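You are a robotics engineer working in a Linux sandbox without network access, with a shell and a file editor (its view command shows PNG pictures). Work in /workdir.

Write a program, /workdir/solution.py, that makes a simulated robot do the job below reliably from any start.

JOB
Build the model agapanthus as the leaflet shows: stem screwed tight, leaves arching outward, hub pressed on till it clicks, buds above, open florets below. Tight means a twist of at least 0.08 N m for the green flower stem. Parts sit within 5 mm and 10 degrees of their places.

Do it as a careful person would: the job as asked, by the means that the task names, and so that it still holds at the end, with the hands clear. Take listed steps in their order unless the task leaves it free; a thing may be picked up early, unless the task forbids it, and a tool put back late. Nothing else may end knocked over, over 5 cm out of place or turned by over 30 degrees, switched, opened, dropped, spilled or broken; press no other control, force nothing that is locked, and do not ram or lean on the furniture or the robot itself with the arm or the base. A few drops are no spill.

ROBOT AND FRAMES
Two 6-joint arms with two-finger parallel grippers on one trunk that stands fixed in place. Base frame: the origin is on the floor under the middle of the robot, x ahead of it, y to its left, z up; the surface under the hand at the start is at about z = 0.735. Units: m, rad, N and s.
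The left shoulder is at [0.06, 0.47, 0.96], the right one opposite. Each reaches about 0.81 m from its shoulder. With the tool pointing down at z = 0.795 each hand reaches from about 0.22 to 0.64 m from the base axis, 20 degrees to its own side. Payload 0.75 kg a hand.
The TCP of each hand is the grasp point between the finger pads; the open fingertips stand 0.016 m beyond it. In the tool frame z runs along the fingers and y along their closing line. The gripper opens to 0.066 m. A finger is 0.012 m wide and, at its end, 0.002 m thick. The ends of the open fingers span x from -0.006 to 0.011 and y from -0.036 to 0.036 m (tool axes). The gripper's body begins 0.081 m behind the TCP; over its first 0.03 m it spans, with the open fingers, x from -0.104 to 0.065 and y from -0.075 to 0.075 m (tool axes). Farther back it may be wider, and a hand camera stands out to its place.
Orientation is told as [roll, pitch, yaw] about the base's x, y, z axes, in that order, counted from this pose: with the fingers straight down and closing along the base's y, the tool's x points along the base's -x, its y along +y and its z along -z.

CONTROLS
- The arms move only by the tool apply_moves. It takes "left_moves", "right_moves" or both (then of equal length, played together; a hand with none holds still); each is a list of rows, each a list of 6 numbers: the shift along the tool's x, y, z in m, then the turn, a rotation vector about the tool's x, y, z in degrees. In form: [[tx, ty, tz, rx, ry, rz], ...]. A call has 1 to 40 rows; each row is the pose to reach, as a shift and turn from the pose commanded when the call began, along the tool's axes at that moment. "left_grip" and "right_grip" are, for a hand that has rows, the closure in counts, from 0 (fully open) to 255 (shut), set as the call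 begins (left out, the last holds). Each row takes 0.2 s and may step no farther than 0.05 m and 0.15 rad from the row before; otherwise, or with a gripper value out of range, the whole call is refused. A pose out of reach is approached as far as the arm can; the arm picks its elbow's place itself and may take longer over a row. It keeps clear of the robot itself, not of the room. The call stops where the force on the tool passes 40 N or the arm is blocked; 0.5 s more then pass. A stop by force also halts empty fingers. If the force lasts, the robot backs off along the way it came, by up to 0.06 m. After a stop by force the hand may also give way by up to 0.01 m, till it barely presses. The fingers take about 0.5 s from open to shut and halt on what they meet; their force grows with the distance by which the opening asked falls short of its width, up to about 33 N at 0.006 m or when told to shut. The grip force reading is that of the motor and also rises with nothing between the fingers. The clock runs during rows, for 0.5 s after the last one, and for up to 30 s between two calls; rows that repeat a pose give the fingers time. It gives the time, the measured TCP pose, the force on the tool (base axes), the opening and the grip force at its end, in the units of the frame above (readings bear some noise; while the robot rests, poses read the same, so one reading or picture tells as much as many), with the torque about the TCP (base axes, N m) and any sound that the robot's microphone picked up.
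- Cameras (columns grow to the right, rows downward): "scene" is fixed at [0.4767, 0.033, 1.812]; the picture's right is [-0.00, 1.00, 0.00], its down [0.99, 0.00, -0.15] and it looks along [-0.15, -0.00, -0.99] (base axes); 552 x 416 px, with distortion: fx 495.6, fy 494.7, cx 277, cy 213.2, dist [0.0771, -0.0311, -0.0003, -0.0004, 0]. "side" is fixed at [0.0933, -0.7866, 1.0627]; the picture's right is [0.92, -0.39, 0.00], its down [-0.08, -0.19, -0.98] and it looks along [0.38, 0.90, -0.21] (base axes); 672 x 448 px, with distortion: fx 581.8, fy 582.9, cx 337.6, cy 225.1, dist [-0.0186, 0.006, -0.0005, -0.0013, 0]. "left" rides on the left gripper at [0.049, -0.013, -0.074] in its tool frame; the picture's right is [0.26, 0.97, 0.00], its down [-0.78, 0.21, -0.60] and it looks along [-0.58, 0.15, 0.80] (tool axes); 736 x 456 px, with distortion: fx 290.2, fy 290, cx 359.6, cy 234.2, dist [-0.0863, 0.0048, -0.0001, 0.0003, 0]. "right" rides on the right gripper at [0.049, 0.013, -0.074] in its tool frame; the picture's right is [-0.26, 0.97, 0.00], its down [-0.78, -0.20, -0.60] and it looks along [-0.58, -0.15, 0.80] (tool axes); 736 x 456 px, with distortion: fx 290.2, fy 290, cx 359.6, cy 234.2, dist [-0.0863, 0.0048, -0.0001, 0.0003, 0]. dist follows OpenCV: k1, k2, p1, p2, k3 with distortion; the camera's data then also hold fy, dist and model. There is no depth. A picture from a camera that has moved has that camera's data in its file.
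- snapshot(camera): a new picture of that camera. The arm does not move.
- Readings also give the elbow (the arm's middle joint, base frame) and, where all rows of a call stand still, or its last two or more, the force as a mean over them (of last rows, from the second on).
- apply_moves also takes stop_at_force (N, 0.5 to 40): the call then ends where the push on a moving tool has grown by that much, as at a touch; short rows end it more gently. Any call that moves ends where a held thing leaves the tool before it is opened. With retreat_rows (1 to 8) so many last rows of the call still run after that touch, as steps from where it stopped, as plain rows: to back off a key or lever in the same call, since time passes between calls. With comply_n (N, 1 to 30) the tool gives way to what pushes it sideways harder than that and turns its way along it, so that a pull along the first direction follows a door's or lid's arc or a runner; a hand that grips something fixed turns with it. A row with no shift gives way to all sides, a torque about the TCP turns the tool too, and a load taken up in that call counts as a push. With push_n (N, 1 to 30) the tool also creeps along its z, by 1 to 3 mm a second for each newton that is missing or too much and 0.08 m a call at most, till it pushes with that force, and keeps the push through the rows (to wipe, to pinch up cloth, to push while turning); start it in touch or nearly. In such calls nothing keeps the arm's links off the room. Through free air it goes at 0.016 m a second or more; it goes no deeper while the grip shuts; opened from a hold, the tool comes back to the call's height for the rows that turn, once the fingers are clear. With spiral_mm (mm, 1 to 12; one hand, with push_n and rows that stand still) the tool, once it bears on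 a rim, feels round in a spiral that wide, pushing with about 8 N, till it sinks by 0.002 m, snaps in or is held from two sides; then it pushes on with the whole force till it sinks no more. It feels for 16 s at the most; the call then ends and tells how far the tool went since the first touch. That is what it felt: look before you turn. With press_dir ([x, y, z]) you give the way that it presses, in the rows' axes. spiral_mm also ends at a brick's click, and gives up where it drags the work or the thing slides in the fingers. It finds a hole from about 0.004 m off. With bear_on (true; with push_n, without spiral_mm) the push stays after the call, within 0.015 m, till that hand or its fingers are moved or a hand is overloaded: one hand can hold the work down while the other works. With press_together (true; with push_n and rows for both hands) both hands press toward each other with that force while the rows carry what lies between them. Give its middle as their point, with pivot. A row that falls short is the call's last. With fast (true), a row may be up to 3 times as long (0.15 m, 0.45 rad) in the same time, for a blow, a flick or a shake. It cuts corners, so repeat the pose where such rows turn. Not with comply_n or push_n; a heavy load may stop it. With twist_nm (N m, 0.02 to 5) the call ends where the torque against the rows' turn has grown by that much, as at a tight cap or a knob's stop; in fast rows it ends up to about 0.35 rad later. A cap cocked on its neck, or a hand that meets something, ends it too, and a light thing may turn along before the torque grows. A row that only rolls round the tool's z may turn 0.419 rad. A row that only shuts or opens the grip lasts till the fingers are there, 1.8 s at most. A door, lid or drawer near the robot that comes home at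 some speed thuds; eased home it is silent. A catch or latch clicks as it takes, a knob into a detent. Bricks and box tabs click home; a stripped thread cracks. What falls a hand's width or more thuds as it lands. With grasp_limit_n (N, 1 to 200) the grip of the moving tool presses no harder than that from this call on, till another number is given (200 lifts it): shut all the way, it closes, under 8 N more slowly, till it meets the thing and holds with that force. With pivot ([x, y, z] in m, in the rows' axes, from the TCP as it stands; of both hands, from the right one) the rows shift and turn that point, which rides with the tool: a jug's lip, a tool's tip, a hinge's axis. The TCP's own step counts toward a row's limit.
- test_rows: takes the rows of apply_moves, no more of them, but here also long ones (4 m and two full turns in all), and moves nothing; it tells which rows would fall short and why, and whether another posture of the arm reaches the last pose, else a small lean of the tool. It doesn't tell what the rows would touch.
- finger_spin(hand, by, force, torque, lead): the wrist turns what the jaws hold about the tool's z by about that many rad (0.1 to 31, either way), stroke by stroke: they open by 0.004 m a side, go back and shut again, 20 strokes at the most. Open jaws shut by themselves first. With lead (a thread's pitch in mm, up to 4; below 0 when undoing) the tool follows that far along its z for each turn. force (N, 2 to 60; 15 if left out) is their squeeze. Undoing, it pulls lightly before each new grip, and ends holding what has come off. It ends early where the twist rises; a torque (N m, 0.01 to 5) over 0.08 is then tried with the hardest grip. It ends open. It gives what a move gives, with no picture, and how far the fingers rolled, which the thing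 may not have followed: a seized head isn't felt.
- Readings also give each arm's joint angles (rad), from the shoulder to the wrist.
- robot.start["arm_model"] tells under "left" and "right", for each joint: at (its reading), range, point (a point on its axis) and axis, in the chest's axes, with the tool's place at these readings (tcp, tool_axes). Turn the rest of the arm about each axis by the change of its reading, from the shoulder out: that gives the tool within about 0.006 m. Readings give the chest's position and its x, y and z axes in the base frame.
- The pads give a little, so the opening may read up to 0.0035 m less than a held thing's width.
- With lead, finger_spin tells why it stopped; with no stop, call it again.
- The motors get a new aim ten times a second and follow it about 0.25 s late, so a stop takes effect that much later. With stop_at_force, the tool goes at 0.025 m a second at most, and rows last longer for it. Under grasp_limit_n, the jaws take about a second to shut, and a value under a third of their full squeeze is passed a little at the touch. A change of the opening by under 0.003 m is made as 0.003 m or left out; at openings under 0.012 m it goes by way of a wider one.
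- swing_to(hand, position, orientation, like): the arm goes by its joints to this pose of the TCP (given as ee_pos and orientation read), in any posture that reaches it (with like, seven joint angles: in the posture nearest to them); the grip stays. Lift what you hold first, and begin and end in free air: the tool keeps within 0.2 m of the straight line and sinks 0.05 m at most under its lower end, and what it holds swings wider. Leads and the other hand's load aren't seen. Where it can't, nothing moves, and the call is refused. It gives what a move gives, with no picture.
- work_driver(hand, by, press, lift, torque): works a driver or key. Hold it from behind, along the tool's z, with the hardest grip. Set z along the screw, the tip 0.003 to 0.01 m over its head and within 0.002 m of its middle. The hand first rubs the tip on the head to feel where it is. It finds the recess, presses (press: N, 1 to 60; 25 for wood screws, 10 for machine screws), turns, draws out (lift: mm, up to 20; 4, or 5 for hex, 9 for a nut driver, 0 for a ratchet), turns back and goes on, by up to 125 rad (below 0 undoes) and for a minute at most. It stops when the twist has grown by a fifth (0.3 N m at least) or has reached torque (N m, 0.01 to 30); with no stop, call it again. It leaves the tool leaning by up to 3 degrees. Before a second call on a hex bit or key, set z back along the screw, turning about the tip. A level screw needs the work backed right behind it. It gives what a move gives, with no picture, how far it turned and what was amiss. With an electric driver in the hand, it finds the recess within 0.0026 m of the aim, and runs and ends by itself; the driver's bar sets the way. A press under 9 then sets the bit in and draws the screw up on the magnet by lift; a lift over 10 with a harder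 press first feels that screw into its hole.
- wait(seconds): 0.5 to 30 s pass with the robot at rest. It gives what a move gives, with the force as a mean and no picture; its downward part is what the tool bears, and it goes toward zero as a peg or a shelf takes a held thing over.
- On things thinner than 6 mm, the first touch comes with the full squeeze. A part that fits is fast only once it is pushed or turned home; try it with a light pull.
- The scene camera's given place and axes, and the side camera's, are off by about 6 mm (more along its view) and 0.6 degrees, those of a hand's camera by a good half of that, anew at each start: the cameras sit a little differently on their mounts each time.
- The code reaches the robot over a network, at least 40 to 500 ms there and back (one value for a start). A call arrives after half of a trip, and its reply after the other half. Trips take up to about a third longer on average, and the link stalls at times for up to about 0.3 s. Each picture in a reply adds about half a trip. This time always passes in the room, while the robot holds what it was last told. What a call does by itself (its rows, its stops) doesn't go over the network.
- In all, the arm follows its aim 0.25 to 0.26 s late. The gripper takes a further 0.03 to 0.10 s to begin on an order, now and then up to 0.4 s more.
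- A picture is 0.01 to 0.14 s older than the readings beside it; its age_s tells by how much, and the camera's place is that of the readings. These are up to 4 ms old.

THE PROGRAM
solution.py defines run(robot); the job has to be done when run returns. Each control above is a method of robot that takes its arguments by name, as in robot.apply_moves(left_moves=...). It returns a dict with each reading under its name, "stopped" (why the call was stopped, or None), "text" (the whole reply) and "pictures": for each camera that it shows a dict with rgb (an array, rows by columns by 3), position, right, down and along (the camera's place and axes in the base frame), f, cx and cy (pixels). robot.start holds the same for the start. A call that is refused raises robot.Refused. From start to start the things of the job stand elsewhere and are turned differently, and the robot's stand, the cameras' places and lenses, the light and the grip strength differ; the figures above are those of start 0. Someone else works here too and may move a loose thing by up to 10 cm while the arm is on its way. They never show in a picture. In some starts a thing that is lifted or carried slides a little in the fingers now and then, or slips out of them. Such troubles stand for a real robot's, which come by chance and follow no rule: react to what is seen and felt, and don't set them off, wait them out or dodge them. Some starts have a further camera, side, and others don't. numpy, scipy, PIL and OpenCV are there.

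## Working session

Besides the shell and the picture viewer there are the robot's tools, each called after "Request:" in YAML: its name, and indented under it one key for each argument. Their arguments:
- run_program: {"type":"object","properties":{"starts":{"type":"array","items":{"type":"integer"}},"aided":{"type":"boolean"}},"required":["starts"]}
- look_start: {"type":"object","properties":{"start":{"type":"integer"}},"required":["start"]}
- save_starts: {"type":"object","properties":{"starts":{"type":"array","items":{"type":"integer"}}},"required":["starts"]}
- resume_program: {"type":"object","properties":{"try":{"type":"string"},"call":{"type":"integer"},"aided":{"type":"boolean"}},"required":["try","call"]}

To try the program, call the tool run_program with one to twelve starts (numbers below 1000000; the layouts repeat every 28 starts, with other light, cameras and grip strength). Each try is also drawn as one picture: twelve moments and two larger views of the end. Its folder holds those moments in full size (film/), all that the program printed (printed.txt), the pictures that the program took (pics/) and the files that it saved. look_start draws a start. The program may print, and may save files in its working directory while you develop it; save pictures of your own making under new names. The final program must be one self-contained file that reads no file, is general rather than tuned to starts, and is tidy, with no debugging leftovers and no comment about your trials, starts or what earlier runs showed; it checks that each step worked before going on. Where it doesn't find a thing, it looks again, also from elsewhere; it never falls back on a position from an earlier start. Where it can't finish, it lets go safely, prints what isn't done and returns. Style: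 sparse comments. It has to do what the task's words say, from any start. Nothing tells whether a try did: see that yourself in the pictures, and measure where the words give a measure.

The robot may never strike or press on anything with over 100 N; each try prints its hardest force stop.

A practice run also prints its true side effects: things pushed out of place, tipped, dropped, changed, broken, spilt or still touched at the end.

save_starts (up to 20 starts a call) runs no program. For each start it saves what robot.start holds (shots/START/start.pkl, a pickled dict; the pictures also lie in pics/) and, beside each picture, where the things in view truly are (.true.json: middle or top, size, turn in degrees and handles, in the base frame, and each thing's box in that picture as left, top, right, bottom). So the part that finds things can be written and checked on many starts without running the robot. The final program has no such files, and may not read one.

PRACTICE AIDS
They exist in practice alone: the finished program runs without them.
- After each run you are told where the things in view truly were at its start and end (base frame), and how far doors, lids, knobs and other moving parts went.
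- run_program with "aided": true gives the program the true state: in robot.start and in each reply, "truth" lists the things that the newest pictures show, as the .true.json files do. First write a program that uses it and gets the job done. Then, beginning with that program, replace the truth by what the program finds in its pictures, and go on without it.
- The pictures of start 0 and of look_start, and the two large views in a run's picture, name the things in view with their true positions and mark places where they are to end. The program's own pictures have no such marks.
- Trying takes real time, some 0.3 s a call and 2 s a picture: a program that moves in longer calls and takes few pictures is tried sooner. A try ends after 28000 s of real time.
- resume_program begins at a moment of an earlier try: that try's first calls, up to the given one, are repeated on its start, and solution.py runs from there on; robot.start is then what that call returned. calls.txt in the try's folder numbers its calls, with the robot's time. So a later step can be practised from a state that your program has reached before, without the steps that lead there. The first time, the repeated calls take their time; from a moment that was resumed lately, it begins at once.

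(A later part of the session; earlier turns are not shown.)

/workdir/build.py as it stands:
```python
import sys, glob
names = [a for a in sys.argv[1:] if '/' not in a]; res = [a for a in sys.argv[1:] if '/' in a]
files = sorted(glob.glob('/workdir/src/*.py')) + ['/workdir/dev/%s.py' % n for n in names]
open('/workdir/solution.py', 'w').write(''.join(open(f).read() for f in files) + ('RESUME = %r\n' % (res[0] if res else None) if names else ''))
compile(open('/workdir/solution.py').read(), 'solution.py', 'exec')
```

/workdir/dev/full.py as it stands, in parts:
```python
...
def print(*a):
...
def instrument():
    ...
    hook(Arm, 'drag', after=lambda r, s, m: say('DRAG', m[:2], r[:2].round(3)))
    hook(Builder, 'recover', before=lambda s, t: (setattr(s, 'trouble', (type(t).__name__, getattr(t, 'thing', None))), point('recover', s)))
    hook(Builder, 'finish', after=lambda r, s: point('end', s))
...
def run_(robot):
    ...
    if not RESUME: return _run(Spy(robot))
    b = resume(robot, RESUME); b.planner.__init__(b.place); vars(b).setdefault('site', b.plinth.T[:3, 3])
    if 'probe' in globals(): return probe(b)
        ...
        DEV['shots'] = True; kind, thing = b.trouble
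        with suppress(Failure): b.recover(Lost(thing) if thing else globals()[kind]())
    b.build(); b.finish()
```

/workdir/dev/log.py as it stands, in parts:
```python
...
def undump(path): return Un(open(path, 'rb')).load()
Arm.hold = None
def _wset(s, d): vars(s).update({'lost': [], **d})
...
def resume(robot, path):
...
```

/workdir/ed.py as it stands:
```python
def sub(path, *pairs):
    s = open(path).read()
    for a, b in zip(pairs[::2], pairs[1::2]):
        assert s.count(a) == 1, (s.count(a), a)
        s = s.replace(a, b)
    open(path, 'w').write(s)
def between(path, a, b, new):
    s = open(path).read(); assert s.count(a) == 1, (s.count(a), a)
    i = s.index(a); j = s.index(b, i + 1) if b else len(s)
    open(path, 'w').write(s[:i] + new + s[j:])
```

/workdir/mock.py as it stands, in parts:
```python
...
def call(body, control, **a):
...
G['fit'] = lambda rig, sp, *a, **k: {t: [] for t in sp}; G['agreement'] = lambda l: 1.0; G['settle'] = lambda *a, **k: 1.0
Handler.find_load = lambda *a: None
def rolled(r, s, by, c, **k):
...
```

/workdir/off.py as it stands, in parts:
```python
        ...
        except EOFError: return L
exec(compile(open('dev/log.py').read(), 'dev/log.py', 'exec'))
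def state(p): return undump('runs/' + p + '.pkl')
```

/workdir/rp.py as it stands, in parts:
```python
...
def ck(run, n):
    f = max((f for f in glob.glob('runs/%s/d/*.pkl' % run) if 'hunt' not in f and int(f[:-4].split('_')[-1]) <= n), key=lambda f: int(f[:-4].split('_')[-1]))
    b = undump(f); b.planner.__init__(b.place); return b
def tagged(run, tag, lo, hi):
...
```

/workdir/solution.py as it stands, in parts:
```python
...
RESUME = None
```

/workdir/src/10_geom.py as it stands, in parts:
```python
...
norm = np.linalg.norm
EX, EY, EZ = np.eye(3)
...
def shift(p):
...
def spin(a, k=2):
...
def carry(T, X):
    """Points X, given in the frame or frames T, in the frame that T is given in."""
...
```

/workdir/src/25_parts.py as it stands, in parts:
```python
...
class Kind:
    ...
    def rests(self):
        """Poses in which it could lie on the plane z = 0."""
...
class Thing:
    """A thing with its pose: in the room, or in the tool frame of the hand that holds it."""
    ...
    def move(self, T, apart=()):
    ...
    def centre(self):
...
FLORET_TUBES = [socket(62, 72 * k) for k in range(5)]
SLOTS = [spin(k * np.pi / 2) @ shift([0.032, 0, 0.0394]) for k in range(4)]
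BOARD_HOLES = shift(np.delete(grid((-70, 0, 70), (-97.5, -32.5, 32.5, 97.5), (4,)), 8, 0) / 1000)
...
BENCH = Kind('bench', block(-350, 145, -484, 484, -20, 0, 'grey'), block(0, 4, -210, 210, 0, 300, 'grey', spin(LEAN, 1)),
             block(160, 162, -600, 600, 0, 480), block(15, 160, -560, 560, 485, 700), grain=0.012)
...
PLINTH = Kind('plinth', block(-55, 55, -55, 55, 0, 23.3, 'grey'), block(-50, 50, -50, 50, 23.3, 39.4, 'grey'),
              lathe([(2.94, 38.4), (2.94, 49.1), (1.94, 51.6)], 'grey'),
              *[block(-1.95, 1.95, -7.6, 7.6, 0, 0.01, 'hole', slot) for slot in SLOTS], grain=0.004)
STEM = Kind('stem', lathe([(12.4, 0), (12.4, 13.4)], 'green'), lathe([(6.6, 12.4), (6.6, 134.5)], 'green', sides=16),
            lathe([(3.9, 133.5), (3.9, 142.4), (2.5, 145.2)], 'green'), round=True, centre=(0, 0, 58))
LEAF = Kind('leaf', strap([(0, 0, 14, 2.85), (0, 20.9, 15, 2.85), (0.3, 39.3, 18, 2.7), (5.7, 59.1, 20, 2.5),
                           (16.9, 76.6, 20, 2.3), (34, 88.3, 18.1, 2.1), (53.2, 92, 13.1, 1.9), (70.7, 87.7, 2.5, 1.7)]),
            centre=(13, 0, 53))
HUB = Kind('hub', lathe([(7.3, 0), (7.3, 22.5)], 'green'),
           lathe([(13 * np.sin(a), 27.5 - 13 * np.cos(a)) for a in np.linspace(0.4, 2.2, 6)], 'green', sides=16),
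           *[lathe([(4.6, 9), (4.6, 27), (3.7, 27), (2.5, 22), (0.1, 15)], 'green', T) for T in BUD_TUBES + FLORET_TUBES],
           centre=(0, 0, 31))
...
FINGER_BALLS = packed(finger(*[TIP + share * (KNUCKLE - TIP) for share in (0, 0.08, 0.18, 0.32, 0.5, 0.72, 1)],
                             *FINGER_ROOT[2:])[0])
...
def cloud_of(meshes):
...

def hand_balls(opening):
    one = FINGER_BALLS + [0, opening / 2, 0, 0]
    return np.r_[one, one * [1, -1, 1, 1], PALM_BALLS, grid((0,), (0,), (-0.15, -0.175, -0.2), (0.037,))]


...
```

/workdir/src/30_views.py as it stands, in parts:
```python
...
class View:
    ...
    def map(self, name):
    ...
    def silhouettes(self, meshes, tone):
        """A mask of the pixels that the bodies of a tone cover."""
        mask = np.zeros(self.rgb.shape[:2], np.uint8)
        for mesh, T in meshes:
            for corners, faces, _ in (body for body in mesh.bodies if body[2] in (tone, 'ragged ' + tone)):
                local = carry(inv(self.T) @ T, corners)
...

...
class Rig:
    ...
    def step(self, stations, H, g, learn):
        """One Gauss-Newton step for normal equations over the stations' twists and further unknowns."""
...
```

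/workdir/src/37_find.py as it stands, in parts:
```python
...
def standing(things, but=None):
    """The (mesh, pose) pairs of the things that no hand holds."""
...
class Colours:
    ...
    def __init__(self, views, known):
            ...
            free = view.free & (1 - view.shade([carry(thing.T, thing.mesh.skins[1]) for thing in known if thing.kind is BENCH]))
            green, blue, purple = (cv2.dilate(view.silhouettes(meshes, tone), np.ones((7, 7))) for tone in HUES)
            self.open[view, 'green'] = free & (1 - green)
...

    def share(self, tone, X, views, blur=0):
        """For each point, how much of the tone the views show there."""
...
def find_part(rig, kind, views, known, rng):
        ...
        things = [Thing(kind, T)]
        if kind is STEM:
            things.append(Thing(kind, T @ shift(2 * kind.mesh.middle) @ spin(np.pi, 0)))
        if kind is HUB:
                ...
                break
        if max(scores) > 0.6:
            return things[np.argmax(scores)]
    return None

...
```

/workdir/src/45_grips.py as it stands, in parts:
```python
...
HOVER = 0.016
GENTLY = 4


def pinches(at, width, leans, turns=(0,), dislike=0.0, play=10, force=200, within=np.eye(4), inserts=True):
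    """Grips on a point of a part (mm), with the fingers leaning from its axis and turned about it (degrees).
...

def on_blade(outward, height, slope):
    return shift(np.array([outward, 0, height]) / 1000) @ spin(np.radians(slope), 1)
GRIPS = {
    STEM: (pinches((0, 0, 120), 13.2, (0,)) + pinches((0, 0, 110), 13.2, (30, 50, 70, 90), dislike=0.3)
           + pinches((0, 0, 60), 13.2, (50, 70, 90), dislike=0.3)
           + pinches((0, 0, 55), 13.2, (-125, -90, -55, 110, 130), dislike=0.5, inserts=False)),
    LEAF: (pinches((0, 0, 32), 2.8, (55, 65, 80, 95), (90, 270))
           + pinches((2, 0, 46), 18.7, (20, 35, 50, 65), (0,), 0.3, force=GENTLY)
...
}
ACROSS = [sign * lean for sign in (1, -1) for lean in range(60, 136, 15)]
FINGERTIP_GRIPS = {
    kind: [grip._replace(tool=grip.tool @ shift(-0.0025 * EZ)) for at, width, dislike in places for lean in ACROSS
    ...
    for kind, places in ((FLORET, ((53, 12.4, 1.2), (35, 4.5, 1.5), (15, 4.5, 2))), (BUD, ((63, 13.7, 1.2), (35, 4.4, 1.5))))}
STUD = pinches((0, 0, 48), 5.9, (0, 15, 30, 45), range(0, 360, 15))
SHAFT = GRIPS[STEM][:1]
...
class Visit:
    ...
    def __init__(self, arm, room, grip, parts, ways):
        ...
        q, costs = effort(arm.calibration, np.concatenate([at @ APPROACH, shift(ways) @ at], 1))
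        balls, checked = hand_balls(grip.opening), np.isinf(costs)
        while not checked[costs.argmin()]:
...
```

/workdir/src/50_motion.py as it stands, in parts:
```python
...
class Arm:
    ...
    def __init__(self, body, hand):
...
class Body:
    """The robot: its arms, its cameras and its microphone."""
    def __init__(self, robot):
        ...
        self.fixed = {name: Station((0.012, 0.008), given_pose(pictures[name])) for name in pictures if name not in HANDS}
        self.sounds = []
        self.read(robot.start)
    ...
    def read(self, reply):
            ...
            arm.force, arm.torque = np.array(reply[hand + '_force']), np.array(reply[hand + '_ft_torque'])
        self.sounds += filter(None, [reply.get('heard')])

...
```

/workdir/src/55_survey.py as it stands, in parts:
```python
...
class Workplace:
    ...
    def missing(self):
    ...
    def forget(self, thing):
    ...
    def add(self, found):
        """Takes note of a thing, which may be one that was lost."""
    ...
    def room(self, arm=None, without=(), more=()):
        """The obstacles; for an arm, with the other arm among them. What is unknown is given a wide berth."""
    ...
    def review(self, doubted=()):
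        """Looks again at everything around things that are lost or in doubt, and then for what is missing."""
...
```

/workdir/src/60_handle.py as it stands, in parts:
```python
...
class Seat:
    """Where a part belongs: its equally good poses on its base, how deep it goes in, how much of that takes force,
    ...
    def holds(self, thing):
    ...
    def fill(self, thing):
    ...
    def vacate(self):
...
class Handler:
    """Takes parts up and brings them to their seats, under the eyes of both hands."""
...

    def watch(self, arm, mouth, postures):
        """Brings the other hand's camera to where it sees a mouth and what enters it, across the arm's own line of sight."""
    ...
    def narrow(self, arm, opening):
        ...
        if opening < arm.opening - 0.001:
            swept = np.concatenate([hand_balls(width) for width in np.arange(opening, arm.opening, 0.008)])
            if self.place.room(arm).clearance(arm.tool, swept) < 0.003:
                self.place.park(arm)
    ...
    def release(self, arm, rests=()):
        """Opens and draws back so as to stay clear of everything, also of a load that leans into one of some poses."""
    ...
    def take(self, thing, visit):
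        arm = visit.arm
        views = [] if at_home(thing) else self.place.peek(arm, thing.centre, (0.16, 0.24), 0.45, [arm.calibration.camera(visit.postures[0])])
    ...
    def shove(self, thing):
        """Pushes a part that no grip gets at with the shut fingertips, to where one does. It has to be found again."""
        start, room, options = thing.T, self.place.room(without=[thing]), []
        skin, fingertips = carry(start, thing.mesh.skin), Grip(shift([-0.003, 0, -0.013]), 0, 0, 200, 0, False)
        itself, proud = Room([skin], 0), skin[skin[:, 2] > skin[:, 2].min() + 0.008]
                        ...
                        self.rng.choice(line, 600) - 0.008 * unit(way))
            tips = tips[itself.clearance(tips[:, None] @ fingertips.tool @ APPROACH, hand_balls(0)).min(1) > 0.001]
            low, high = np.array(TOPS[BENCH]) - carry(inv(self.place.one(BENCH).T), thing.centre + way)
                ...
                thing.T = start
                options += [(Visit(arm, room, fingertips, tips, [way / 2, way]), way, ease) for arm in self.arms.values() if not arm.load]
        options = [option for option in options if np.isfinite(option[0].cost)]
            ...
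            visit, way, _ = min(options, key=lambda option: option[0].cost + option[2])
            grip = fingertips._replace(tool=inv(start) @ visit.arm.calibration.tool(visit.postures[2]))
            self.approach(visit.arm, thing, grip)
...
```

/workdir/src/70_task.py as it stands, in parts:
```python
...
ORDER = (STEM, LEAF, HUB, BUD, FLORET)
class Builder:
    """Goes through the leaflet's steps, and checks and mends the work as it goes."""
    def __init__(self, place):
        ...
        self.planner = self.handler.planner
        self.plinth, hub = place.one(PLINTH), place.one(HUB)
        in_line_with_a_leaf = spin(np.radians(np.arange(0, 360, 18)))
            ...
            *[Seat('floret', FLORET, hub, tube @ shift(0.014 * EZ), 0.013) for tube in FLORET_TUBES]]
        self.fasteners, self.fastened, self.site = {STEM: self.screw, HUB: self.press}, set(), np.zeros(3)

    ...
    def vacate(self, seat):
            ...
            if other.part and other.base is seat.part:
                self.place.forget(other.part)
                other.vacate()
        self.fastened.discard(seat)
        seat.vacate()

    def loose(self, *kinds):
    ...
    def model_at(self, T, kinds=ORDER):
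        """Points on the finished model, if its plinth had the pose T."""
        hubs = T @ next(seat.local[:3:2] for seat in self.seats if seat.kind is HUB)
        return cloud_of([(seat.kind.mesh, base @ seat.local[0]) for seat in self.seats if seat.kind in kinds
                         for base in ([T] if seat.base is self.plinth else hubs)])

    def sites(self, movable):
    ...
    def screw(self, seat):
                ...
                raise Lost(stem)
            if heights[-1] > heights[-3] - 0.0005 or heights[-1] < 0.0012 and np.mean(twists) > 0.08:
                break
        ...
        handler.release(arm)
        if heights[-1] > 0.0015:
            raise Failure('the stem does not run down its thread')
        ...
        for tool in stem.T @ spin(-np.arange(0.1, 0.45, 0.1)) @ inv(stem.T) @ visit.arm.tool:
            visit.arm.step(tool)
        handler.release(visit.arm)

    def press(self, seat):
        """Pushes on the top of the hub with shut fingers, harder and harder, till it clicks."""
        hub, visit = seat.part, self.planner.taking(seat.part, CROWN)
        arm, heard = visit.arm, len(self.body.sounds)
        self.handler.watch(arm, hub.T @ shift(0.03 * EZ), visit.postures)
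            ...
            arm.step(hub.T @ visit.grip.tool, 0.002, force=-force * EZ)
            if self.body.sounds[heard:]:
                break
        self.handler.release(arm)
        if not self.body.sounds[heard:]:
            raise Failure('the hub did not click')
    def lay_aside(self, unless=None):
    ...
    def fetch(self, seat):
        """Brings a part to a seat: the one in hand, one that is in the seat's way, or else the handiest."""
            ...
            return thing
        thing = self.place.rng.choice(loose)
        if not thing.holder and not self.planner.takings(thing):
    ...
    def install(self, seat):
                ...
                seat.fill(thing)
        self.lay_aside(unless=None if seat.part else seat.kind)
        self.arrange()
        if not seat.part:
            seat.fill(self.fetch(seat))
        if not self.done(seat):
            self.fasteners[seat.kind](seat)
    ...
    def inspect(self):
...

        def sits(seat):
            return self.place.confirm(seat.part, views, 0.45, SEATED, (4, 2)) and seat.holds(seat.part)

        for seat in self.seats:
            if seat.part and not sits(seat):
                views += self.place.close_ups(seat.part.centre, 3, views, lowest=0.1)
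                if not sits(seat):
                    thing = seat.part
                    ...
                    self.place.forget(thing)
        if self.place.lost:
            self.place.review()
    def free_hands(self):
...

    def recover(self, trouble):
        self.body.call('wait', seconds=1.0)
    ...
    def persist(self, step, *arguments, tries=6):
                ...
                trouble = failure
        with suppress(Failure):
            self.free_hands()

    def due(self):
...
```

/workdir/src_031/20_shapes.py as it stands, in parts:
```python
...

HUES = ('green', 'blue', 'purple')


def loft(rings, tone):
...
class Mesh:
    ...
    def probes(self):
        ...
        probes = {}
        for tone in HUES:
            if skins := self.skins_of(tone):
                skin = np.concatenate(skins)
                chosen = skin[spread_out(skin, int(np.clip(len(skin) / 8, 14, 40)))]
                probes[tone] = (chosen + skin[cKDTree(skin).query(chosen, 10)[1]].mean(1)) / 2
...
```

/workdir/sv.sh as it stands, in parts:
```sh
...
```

```bash
cd /workdir; cat > e_.py <<'E'
from ed import *
T = 'src/70_task.py'
between(T, '        self.plinth, hub = place.one(PLINTH)', '        self.fasteners, self.fastened', '''        self.plinth, stem, hub = map(place.one, (PLINTH, STEM, HUB))
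        in_line_with_a_leaf = spin(np.radians(np.arange(0, 360, 18)))
        self.seats = [
            Seat(STEM, self.plinth, ON_STUD, 0.0111, tight=0.0036),
            *[Seat(LEAF, self.plinth, slot @ shift(-0.0146 * EZ), 0.016, play=0.06) for slot in SLOTS],
            Seat(HUB, stem, ON_SPIGOT @ in_line_with_a_leaf, 0.011, tight=0.001),
            *[Seat(kind, hub, tube @ shift(0.0137 * EZ), 0.0133, play=0.11)
              for kind, tubes in ((BUD, BUD_TUBES), (FLORET, FLORET_TUBES)) for tube in tubes]]
''')
sub(T, '''                self.place.forget(other.part)
                other.vacate()
        self.fastened.discard(seat)
        seat.vacate()
''', '''                self.vacate(other)
        self.place.forget(seat.part)
        self.fastened.discard(seat)
        seat.vacate()
''', '''        hubs = T @ next(seat.local[:3:2] for seat in self.seats if seat.kind is HUB)
        return cloud_of([(seat.kind.mesh, base @ seat.local[0]) for seat in self.seats if seat.kind in kinds
                         for base in ([T] if seat.base is self.plinth else hubs)])
''', '''        bases = {PLINTH: [T], STEM: [T @ ON_STUD], HUB: T @ ON_STUD @ ON_SPIGOT @ spin(np.radians([0, 36]))}
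        return cloud_of([(seat.kind.mesh, base @ seat.local[0]) for seat in self.seats if seat.kind in kinds for base in bases[seat.base.kind]])
''', 'heights[-1] < 0.0012 and', 'heights[-1] < 0.0007 and', 'if heights[-1] > 0.0015:', 'if heights[-1] > 0.001:',
'''            visit.arm.step(tool)
        handler.release(visit.arm)
''', '''            visit.arm.step(tool)
        handler.release(visit.arm)
        stem.move(seat.T)
''')
between(T, '        thing = self.place.rng.choice(loose)', '        self.lay_aside(unless=None if', '''        if not loose[0].holder:
            self.unblock(self.place.rng.choice(loose))
        raise Blocked('no %s could be brought to its seat' % seat.name)

    def unblock(self, thing):
        """Picks up a part that is of no use as it lies, or else one that is in its way, or else pushes it along."""
        for part in sorted(self.loose(*ORDER), key=lambda part: norm(part.centre - thing.centre)):
            if norm(part.centre - thing.centre) < 0.06 and not at_home(part) and (visits := self.planner.takings(part)):
                return self.handler.take(part, visits[0])
        if not at_home(thing):
            self.handler.shove(thing)

    def install(self, seat):
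        for other in self.seats:
            for thing in self.loose(other.kind):
                if not other.part and not thing.holder and other.base in self.plinth.stack and other.holds(thing):
                    other.fill(thing)
''')
between(T, '''
        def sits(seat):''', '        if self.place.lost:', '''        for seat in self.seats:
            if seat.part and not self.handler.sits(seat, seat.part, views):
                self.vacate(seat)
''')
between(T, '    def recover(self', '        with suppress(Failure):\n            self.free_hands()', '''    def recover(self, troubles):
        self.body.call('wait', seconds=1.0)
        self.free_hands()
        *earlier, trouble = troubles
        doubted = [trouble.thing] if isinstance(trouble, Lost) and not trouble.thing.holder else []
        if isinstance(trouble, Blocked) or sum(str(other) == str(trouble) for other in earlier) % 2:
            self.lay_aside()
        if doubted or self.place.missing():
            self.place.review(doubted)
            self.inspect()

    def persist(self, step, *arguments, tries=6):
        """Tries a step till it works, putting things right in between."""
        troubles = []
        while len(troubles) < tries:
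            try:
                if troubles:
                    self.recover(troubles)
                return step(*arguments)
            except Failure as failure:
                print('Setback:', failure)
                troubles.append(failure.with_traceback(None))
''')
sub('src/25_parts.py', 'SLOTS = [spin(k', 'ON_STUD, ON_SPIGOT = shift(0.0405 * EZ), shift(0.1339 * EZ)\nSLOTS = [spin(k',
'''def hand_balls(opening):
    one = FINGER_BALLS + [0, opening / 2, 0, 0]
''', '''def hand_balls(*openings):
    one = np.concatenate([FINGER_BALLS + [0, opening / 2, 0, 0] for opening in openings])
''')
sub('src/60_handle.py', '''            swept = np.concatenate([hand_balls(width) for width in np.arange(opening, arm.opening, 0.008)])
            if self.place.room(arm).clearance(arm.tool, swept) < 0.003:''', '''            if self.place.room(arm).clearance(arm.tool, hand_balls(*np.arange(opening, arm.opening, 0.008))) < 0.003:''',
'''    def watch(self''', '''    def watch(self''')
sub('src/45_grips.py', 'balls, checked = hand_balls(grip.opening),', 'balls, checked = hand_balls(grip.opening, grip.width),', 'FINGERTIP_GRIPS = {', 'PICKING_GRIPS = {',
'STUD = pinches', '''PICKING_GRIPS[LEAF] = [grip for at, width in (((0, 0, 22), 15.2), ((2, 0, 46), 18.7), ((11.3, 0, 67.9), 20), ((34, 0, 88.3), 18.1))
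                       for grip in pinches(at, width, range(-165, 180, 30), (0, 180), 1.5, play=8, force=GENTLY, inserts=False)]
STUD = pinches''')
sub('src/58_planner.py', 'FINGERTIP_GRIPS', 'PICKING_GRIPS')
sub('src/20_shapes.py', "HUES = ('green', 'blue', 'purple')\n", "HUES = ('green', 'blue', 'purple')\nBLUES = ('blue', 'ragged blue', 'purple')\n")
sub('src/30_views.py', '''the bodies of a tone cover."""''', '''the bodies of about a tone cover."""''', "if body[2] in (tone, 'ragged ' + tone))", "if body[2] in (BLUES if tone in BLUES else [tone]))")
F = 'src/37_find.py'
between(F, '            green, blue, purple = (', '    def share(', '''            for tone in HUES:
                self.open[view, tone] = free & (1 - cv2.dilate(view.silhouettes(meshes, tone), np.ones((7, 7))))

''')
sub(F, '''        if kind is STEM:
''', '''        if kind in (BUD, FLORET):
            things.append(Thing(BUD if kind is FLORET else FLORET, T))
        if kind is STEM:
''', '''        if max(scores) > 0.6:
            return things[np.argmax(scores)]
    return None''', '''        if max(scores) > 0.6 and things[np.argmax(scores)].kind is kind:
            return things[np.argmax(scores)]
    return None''')
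sub('dev/full.py', "(type(t).__name__, getattr(t, 'thing', None))", "(type(t[-1]).__name__, getattr(t[-1], 'thing', None))", "b.recover(Lost(thing) if thing else globals()[kind]())", "b.recover([Lost(thing) if thing else globals()[kind]()])")
E
python e_.py; sed -i 's/FINGERTIP_GRIPS/PICKING_GRIPS/g' dev/*.py t31.py t32.py syn.py mock.py; sh sv.sh; cat syn.py; cat dry.py | head -20
```

```text
028_start1 cpu 7 missing []
028_start0 cpu 7 missing []
028_start2 cpu 8 missing [('floret', 4)] ('floret', array([0.326, 0.615, 0.745]), array([  99., -316.,   -1.]))
028_start3 cpu 10 missing []
028_start4 cpu 6 missing []
028_start5 cpu 7 missing []
from dry import *
import json
def truth(n):
    out = {}
    for f in glob.glob('shots/%d/pics/*.true.json' % n):
        d = json.load(open(f))
        for t in (d if isinstance(d, list) else d['things']): out[t['name'], tuple(t['centre'])] = t
    return list(out.values())
def synth(n):
    w = world('028_start1'); T = truth(n); P = lambda k: [t for t in T if k in t['name']]
    B = np.array([t['centre'] for t in P('bud')])
    if len(B) < 6 or not P('plinth'): return None
    yaw = np.radians(np.median([t['yaw'] for t in P('bud')]) + 90); R = axis_rot(2, yaw)
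    c = B.mean(0) - R @ np.array([-0.07 * 4 / 6, 0.13 / 6, 0]); c[2] = TABLE
    w.things = [Thing(BENCH, shift(c + [0.145, -0.28, 0])), Thing(BOARD, pose(R, c)), Thing(RACK, shift([9, 9, 0])), Thing(PLINTH, shift([9, 9, 0]))]
    for t in P('floret'):
        a = np.radians(t['yaw'] - 90); z = unit([np.cos(a), np.sin(a), 0.22])
        w.things.append(Thing(FLORET, pose(frame(z, EZ), np.array(t['centre']) - 0.0375 * z)))
    return w
if __name__ == '__main__':
    def shallow(gs, d): return [g._replace(tool=g.tool @ shift(-d * EZ)) for g in gs]
    L = (-135, -120, -105, -90, -75, -60, 60, 75, 90, 105, 120, 135)
    sets = [GRIPS[FLORET], shallow(pinches((0, 0, 54), 12.4, L, play=5), 0.0025), shallow(pinches((0, 0, 35), 4.5, L, play=5), 0.0025), shallow(pinches((0, 0, 15), 4.5, L, play=5), 0.003)]
    for n in map(int, sys.argv[1:]):
        w = synth(n)
        if not w: print(n, 'skip'); continue
        Pl = Planner(w); out = []
        for t in w.all(FLORET):
            c = min(v.cost for v in Pl.takings(t, sets[0]).values())
            if c > 2: out.append('%s %s' % (t.centre[:2].round(2), np.round([c] + [min(v.cost for v in Pl.takings(t, s).values()) for s in sets[1:]], 1)))
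        print(n, len(w.all(FLORET)), *out)
from off import *
import sys
def world(run):
    p = 'runs/%s/d/world.pkl' % run
    if not os.path.exists(p):
        h = undump(glob.glob('runs/%s/d/views_*.pkl' % run)[0]); w = h.place
        w.calibrate = lambda: h.views; w.body.look = lambda *a: []; w.hunt = w.search
        w.survey(); del w.calibrate, w.body.look, w.hunt
        DEV['run'] = 'runs/' + run; dump('world', w)
    return undump(p)
def idx(thing, g): return int(np.argmin([abs(x.tool[2] - g.tool[2]).sum() if thing.kind.round else abs(x.tool - g.tool).sum() for x in GRIPS[thing.kind] + FINGERTIP_GRIPS.get(thing.kind, [])]))
def dry(w, name):
    t0 = time.time(); b = Builder(w); out = []; P = b.planner
    for move in itertools.islice(b.plinth_moves(), 0, 40, 4):
        if norm(move) < 0.025: move = 0 * move; break
        with suppress(Blocked): P.taking(b.plinth, STUD, np.linspace(0, move, 4)[1:]); break
    else: out.append('NOSLIDE'); move = 0 * move
    b.plinth.move(shift(move) @ b.plinth.T); out.append('to %s by %s' % (b.plinth.T[:2, 3].round(2), move[:2]))
    for kind in ORDER:
        out.append('\n   ' + kind.name if kind is BUD else kind.name)
```

```bash
cd /workdir; cat > e_.py <<'E'
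from ed import *
T = 'src/70_task.py'
sub(T, '''        self.fastened.discard(seat)
        seat.vacate()''', '''        seat.vacate()''', '''            seat.fill(self.fetch(seat))
''', '''            self.fastened.discard(seat)
            self.body.clicked = False
            seat.fill(self.fetch(seat))
''', 'arm, heard = visit.arm, len(self.body.sounds)', 'arm = visit.arm', '            if self.body.sounds[heard:]:', '            if self.body.clicked:', 'if not self.body.sounds[heard:]:', 'if not self.body.clicked:')
sub('src/50_motion.py', 'self.sounds = []', 'self.clicked = False', "self.sounds += filter(None, [reply.get('heard')])", "self.clicked |= any(sound in str(reply.get('heard')) for sound in ('click', 'snap'))")
sub('dev/log.py', 'Arm.hold = None', '''Arm.hold = None; Body.clicked = False
def rebuilt(old):
    if hasattr(old.seats[0], 'play'): old.planner.__init__(old.place); return old
    b = Builder(old.place); b.site = old.site
    for t in b.place.things: t.riders = ()
    for s, o in zip(b.seats, old.seats):
        if o.part: s.fill(o.part)
        if o in old.fastened: b.fastened.add(s)
        if o in old.fastened and s.kind is STEM: s.part.T = s.T
    return b''')
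sub('dev/full.py', "b = resume(robot, RESUME); b.planner.__init__(b.place); vars(b).setdefault('site', b.plinth.T[:3, 3])", "b = rebuilt(resume(robot, RESUME))")
sub('rp.py', 'b = undump(f); b.planner.__init__(b.place); return b', 'return rebuilt(undump(f))')
sub('dry.py', 'FINGERTIP_GRIPS', 'PICKING_GRIPS')
E
python e_.py
cat > t34.py <<'E'
# dropped parts: can they be taken and planned?
from rp import *
run = sys.argv[1]; rng = np.random.default_rng(1)
for name, kind, k in (('stem0', STEM, 0), ('leaf', LEAF, -1), ('hub', HUB, 0), ('bud', BUD, 3), ('floret', FLORET, 3)):
    if kind.name not in sys.argv[2]: continue
    f = sorted(glob.glob('runs/%s/d/%s*' % (run, name)), key=lambda f: int(f[:-4].split('_')[-1]))[k]
    b = rebuilt(undump(f)); seat = b.due()[0]; t = b.loose(kind)[0]; out = Counter(); bad = []; t0 = time.time()
    if kind is STEM: b.plinth.move(undump(glob.glob('runs/%s/d/hub*' % run)[0]).plinth.T)
    tree = cKDTree(cloud_of(standing(b.place.things[1:], t)))
    while sum(out.values()) < 30:
        r = rng.integers(len(kind.rests)); T = spin(rng.uniform(0, 7)) @ kind.rests[r]
        t.T = shift(carry(b.place.one(BENCH).T, rng.uniform([-0.32, -0.3, 0], [-0.05, 0.25, 0])) - carry(T, kind.centre) * [1, 1, 0]) @ T
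        gap = tree.query(carry(t.T, t.mesh.skin))[0].min()
        if gap < 0.003: continue
        res = 'ok' if b.planner.plan([t], seat)[1] else 'noplan' if b.planner.takings(t) else 'notake'
        out[res] += 1
        if res != 'ok': bad.append('%s%s z%.1f g%d' % (res[2], (t.centre[:2] * 100).round().astype(int), t.T[2, 2], gap * 1e3))
    print(run[9:], kind.name, len(kind.rests), dict(out), '%.1fs' % ((time.time() - t0) / 30), *bad[:12])
E
export OMP_NUM_THREADS=1 OPENBLAS_NUM_THREADS=1; echo 13 3 | tr ' ' '\n' | xargs -P2 -I{} sh -c "timeout 560 python -u t34.py 031_start{} stem,leaf,hub,bud,floret 2>&1 | tail -6"
```

```text
3 stem 30 {'ok': 28, 'notake': 2} 0.4s t[55  4] z-0.0 g61 t[55 -4] z-0.0 g39
3 leaf 21 {'ok': 20, 'notake': 10} 0.3s t[52 -1] z0.1 g51 t[55 15] z0.1 g7 t[55  2] z0.1 g63 t[32 16] z0.1 g50 t[30 18] z0.1 g43 t[46  6] z0.1 g5 t[55  4] z-0.3 g49 t[47 -4] z0.1 g20 t[50 21] z0.1 g6 t[44  5] z0.1 g9
3 hub 149 {'ok': 27, 'notake': 3} 0.5s t[31 13] z0.4 g9 t[55 -1] z-0.8 g94 t[ 56 -10] z0.4 g31
3 bud 26 {'ok': 27, 'notake': 3} 0.5s t[33 17] z0.1 g51 t[35 -7] z0.1 g6 t[47  0] z0.1 g34
3 floret 14 {'ok': 30} 0.6s
13 stem 30 {'ok': 28, 'notake': 2} 0.4s t[55  5] z-0.0 g66 t[30 -8] z-0.0 g10
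13 leaf 21 {'ok': 21, 'notake': 9} 0.5s t[56  3] z0.0 g103 t[46  0] z0.0 g25 t[54  1] z0.1 g88 t[52  0] z0.1 g69 t[51 12] z0.1 g27 t[53  4] z0.1 g59 t[55  3] z0.1 g79 t[36 -8] z-0.3 g17 t[56  5] z-0.3 g55
13 hub 149 {'ok': 28, 'notake': 2} 0.4s t[31 14] z0.4 g5 t[55  0] z-0.8 g87
13 bud 26 {'ok': 25, 'notake': 5} 0.4s t[56  7] z0.1 g60 t[31 12] z0.1 g3 t[55  4] z0.0 g86 t[51  7] z0.0 g51 t[47 14] z0.1 g9
13 floret 14 {'ok': 30} 0.6s
```

```bash
cd /workdir; cat > e_.py <<'E'
from ed import *
between('src/45_grips.py', 'ACROSS = [', 'STUD = pinches', '''ACROSS = [sign * lean for sign in (1, -1) for lean in range(45, 136, 15)]
PICKING_GRIPS = {
    STEM: fingertips((0, 0, 28), 13.2, 1.5) + fingertips((0, 0, 6.7), 24.8, 2),
    LEAF: (fingertips((0, 0, 30), 2.8, 1.5, (90, 270), 6) + fingertips((0, 0, 0), 2.2, 1.5, (90, 270), 6, on_blade(25.5, 82.5, 56))
           + [grip for at, width in (((0, 0, 22), 15.2), ((2, 0, 46), 18.7), ((11.3, 0, 67.9), 20), ((34, 0, 88.3), 18.1))
              for grip in pinches(at, width, range(-165, 180, 30), (0, 180), 1.5, play=8, force=GENTLY, inserts=False)]),
    BUD: fingertips((0, 0, 63), 13.7, 1.2) + fingertips((0, 0, 35), 4.4, 1.5, inserts=True),
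    FLORET: (fingertips((0, 0, 53), 12.4, 1.2, inserts=True) + fingertips((0, 0, 35), 4.5, 1.5, inserts=True)
             + fingertips((0, 0, 15), 4.5, 2)),
}
''')
sub('src/45_grips.py', 'def on_blade(', '''def fingertips(at, width, dislike, turns=(0,), back=2.5, within=np.eye(4), inserts=False):
    """Shallow grips, for a part that lies close to the table."""
    return [grip._replace(tool=grip.tool @ shift(-back / 1000 * EZ)) for lean in ACROSS
            for grip in pinches(at, width, (lean,), turns, dislike + abs(abs(lean) - 90) / 60, 5, 15, within, inserts and 45 < lean < 110)]


def on_blade(''', 'ACROSS = [sign * lean for sign in (1, -1) for lean in range(45, 136, 15)]\n', '', 'GENTLY = 4\n', 'GENTLY = 4\nACROSS = [sign * lean for sign in (1, -1) for lean in range(45, 136, 15)]\n')
sub('src/60_handle.py', 'skin, fingertips = ', 'skin, shut = ', '@ fingertips.tool @', '@ shut.tool @', 'room, fingertips, tips', 'room, shut, tips', 'grip = fingertips._replace', 'grip = shut._replace')
sub('t34.py', "        out[res] += 1", """        if res == 'notake':
            class Done(Exception): pass
            def stop(*a): raise Done(sys._getframe(1).f_locals['way'])
            b.handler.approach = stop; T0 = t.T
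            for n in range(3):
                try: b.handler.shove(t)
                except Done as d:
                    t.T = shift(d.args[0]) @ t.T
                    if b.planner.takings(t): res = 'sh%d' % (n + 1); break
            t.T = T0
        out[res] += 1""", "if res != 'ok':", "if res[0] == 'n':")
E
python e_.py
export OMP_NUM_THREADS=1 OPENBLAS_NUM_THREADS=1; echo 13 3 | tr ' ' '\n' | xargs -P2 -I{} sh -c "timeout 560 python -u t34.py 031_start{} stem,leaf,hub,bud 2>&1 | tail -6"
```

```text
3 stem 30 {'ok': 30} 0.6s
3 leaf 21 {'ok': 25, 'sh1': 3, 'notake': 2} 2.2s t[46  6] z0.1 g5 t[55  4] z-0.3 g49
3 hub 149 {'ok': 27, 'sh1': 3} 1.0s
3 bud 26 {'ok': 27, 'sh1': 3} 1.3s
13 stem 30 {'ok': 30} 0.6s
13 leaf 21 {'ok': 22, 'notake': 2, 'sh2': 2, 'sh1': 4} 3.5s t[56  3] z0.0 g103 t[56  5] z-0.3 g55
13 hub 149 {'ok': 28, 'notake': 1, 'sh1': 1} 1.1s t[31 14] z0.4 g5
13 bud 26 {'ok': 25, 'notake': 3, 'sh3': 1, 'sh1': 1} 2.9s t[56  7] z0.1 g60 t[31 12] z0.1 g3 t[51  7] z0.0 g51
```

```bash
cd /workdir; timeout 560 sh sv.sh mock.py 4 | cut -c1-400
```

```text
  File "src/37_find.py", line 132, in __init__
    free = view.free & (1 - view.shade([carry(thing.T, thing.mesh.skins[1]) for thing in known if thing.kind is BENCH]))
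           ^^^^^^^^^
AttributeError: 'V' object has no attribute 'free'
  File "src/37_find.py", line 132, in __init__
    free = view.free & (1 - view.shade([carry(thing.T, thing.mesh.skins[1]) for thing in known if thing.kind is BENCH]))
           ^^^^^^^^^
AttributeError: 'V' object has no attribute 'free'
  File "src/37_find.py", line 132, in __init__
    free = view.free & (1 - view.shade([carry(thing.T, thing.mesh.skins[1]) for thing in known if thing.kind is BENCH]))
           ^^^^^^^^^
AttributeError: 'V' object has no attribute 'free'
  File "src/37_find.py", line 132, in __init__
    free = view.free & (1 - view.shade([carry(thing.T, thing.mesh.skins[1]) for thing in known if thing.kind is BENCH]))
           ^^^^^^^^^
AttributeError: 'V' object has no attribute 'free'
  File "src/37_find.py", line 132, in __init__
    free = view.free & (1 - view.shade([carry(thing.T, thing.mesh.skins[1]) for thing in known if thing.kind is BENCH]))
           ^^^^^^^^^
AttributeError: 'V' object has no attribute 'free'
  File "src/37_find.py", line 132, in __init__
    free = view.free & (1 - view.shade([carry(thing.T, thing.mesh.skins[1]) for thing in known if thing.kind is BENCH]))
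           ^^^^^^^^^
AttributeError: 'V' object has no attribute 'free'
```

```bash
cd /workdir; grep -n "Handler\.\|Workplace\." mock.py | cut -c1-160 | head; python - <<'E'
s = open('mock.py').read()
i = s.index('Handler.')
i = s.rfind('\n', 0, i) + 1
s = s[:i] + '''def _sits(s, seat, t, views):
    ok = seat.holds(t)
    if seat.play: t.T = seat.rests()[0]
    return ok
Handler.sits = _sits
''' + s[i:]
open('mock.py', 'w').write(s)
E
timeout 560 sh sv.sh mock.py 3 | cut -c1-330
```

```text
25:Handler.find_load = lambda *a: None
43:Workplace.review = lambda s, d=(): [s.add(Thing(t.kind, t.T)) for t in list(s.lost)]
028_start1 cpu 29 t 992 calls 538 pics 230 [ 0.42 -0.09] slide[-0.04 -0.04] R0:0.0 st:0.0 | R20:0.1 le:0.4 | R14:0.5 le:0.2 | R20:0.1 le:0.2 | R8:0.2 le:0.2 | R0:1.3 hu:0.1 | <Setback: the hub did not click> <, floret, floret, floret, floret, floret>
028_start0 cpu 34 t 1109 calls 576 pics 240 [ 0.35 -0.03] L5:0.7 PUT slide[-0.15 -0.07] R0:0.0 st:0.0 | R14:0.5 le:0.2 | R185:0.2 >0 le:0.5 | R14:0.4 le:0.0 | R8:0.2 le:0.3 | R5:0.3 hu:0.1 | <Setback: the hub did not click> <, floret, floret, floret, floret, floret>
028_start2 cpu 40 t 1172 calls 606 pics 262 [0.31 0.14] L5:0.9 PUT L20:0.2 PUT slide[-0.09  0.  ] R1:0.0 st:0.1 | L17:0.2 >40 >14 le:0.2 | R24:0.2 le:0.2 | L19:0.3 >40 >14 le:0.1 | R16:0.2 le:0.7 | L20:0.0 hu:0.1 | <Setback: the hub did not click> <, floret, floret, floret, floret, floret>
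028_start3 cpu 37 t 1170 calls 591 pics 244 [0.34 0.05] L10:0.4 PUT R20:0.3 PUT slide[-0.14  0.  ] R1:0.1 st:0.0 | R1:0.8 le:0.5 | R14:0.4 le:0.1 | R35:1.1 >0 le:2.3 | R8:0.1 le:0.3 | R20:0.0 hu:0.0 | <Setback: the hub did not click> <, floret, floret, floret, floret, floret>
028_start4 cpu 32 t 1039 calls 552 pics 234 [ 0.36 -0.06] R0:0.3 PUT slide[-0.1  -0.01] R0:0.0 st:0.0 | R14:0.4 le:0.4 | R20:0.1 le:0.3 | R14:0.5 le:0.1 | R8:0.2 le:0.3 | R0:0.1 hu:0.1 | <Setback: the hub did not click> <, floret, floret, floret, floret, floret>
028_start5 cpu 32 t 1000 calls 537 pics 230 [ 0.37 -0.06] slide[-0.08 -0.01] R0:0.0 st:0.0 | R20:0.1 le:0.6 | R14:0.5 le:0.2 | R14:0.4 le:0.2 | R8:0.2 le:0.2 | R0:0.4 hu:0.1 | <Setback: the hub did not click> <, floret, floret, floret, floret, floret>
```

```bash
cd /workdir; grep -n "snap\|sounds" mock.py | cut -c1-200; cat > e_.py <<'E'
from ed import *
sub('src/58_planner.py', '''            grips, ways = GRIPS[thing.kind] + PICKING_GRIPS.get(thing.kind, []), np.outer((0.02, 0.04), way_out(thing))
''', '''            grips = GRIPS[thing.kind] + ([] if at_home(thing) else PICKING_GRIPS.get(thing.kind, []))
            ways = np.outer((0.02, 0.04), way_out(thing))
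''')
E
python e_.py
```

```text
21:    if force[2] < -15: s.body.sounds.append('snap')
```

```bash
cd /workdir; sed -i "s/s.body.sounds.append('snap')/s.body.clicked = True/" mock.py; timeout 560 sh sv.sh mock.py 3 | sed -E 's/ slide.*hu:/ .. /' | cut -c1-300; python build.py log full
```

```text
028_start1 cpu 47 t 1048 calls 404 pics 372 [ 0.42 -0.09] .. 0.1 | L7:0.3 bu:0.0 | L5:0.0 >4 bu:0.4 | L7:0.3 bu:0.1 | L5:0.0 >3 bu:0.5 | L5:0.0 bu:0.0 | L7:0.3 bu:0.2 | L5:0.2 fl:0.7 | R19:1.3 fl:0.4 | L20:0.3 fl:0.5 | L20:0.4 fl:0.3 | L19:0.4 fl:0.5 | <The agapanthus is built.>
028_start0 cpu 59 t 1204 calls 463 pics 395 [ 0.35 -0.03] L5:0.7 PUT .. 0.1 | L6:0.2 bu:0.0 | L7:0.3 bu:0.1 | L5:0.0 bu:0.1 | L8:0.4 bu:0.4 | L5:0.0 bu:0.0 | L6:0.2 bu:0.1 | L5:0.1 fl:0.4 | R21:3.1 fl:0.7 | L20:0.6 fl:0.5 | L20:1.1 fl:0.4 | L55:3.2 >10 >17 >0 fl:0.5 | <The agapanthus is built.>
028_start2 cpu 51 t 1168 calls 452 pics 392 [0.31 0.14] L5:0.9 PUT L20:0.2 PUT .. 0.1 | L5:0.0 bu:0.0 | L5:0.0 bu:0.1 | L7:0.3 bu:0.0 | L5:0.0 bu:0.0 | L6:0.3 bu:0.0 | L5:0.0 bu:0.1 | L5:0.1 fl:0.5 | L19:0.2 fl:0.8 | R21:1.2 fl:0.6 | L20:0.4 fl:0.7 | L20:1.4 fl:0.6 | <The agapanthus is built.>
028_start3 cpu 51 t 1176 calls 436 pics 374 [0.34 0.05] L10:0.4 PUT R20:0.3 PUT .. 0.0 | L6:0.2 bu:0.0 | L7:0.3 bu:0.0 | L5:0.0 bu:0.1 | L7:0.3 bu:0.0 | L5:0.0 bu:0.0 | L5:0.0 bu:0.1 | L5:1.0 fl:0.4 | R22:0.4 fl:0.8 | L5:1.0 fl:0.5 | L20:0.4 fl:0.3 | L20:0.6 fl:0.6 | <The agapanthus is built.>
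028_start4 cpu 47 t 1048 calls 401 pics 370 [ 0.36 -0.06] R0:0.3 PUT .. 0.1 | L7:0.3 bu:0.1 | L1:1.2 bu:0.2 | L6:0.2 bu:0.1 | L8:0.4 bu:1.0 | L5:0.0 bu:0.0 | L7:0.3 bu:0.1 | L5:0.2 fl:0.4 | L28:0.2 >2 fl:0.4 | L20:0.8 fl:0.8 | L22:0.1 fl:0.7 | L20:1.5 fl:1.2 | <The agapanthus is built.>
028_start5 cpu 49 t 1022 calls 392 pics 366 [ 0.37 -0.06] .. 0.1 | L7:0.3 bu:0.1 | L7:0.3 bu:0.1 | L8:0.4 bu:1.0 | L5:0.0 bu:0.0 | L8:0.4 bu:0.2 | L6:0.2 bu:0.1 | L5:0.2 fl:0.7 | L21:0.1 fl:0.5 | L28:0.2 >2 fl:0.5 | L20:1.2 fl:0.5 | L20:1.2 fl:0.4 | <The agapanthus is built.>
```

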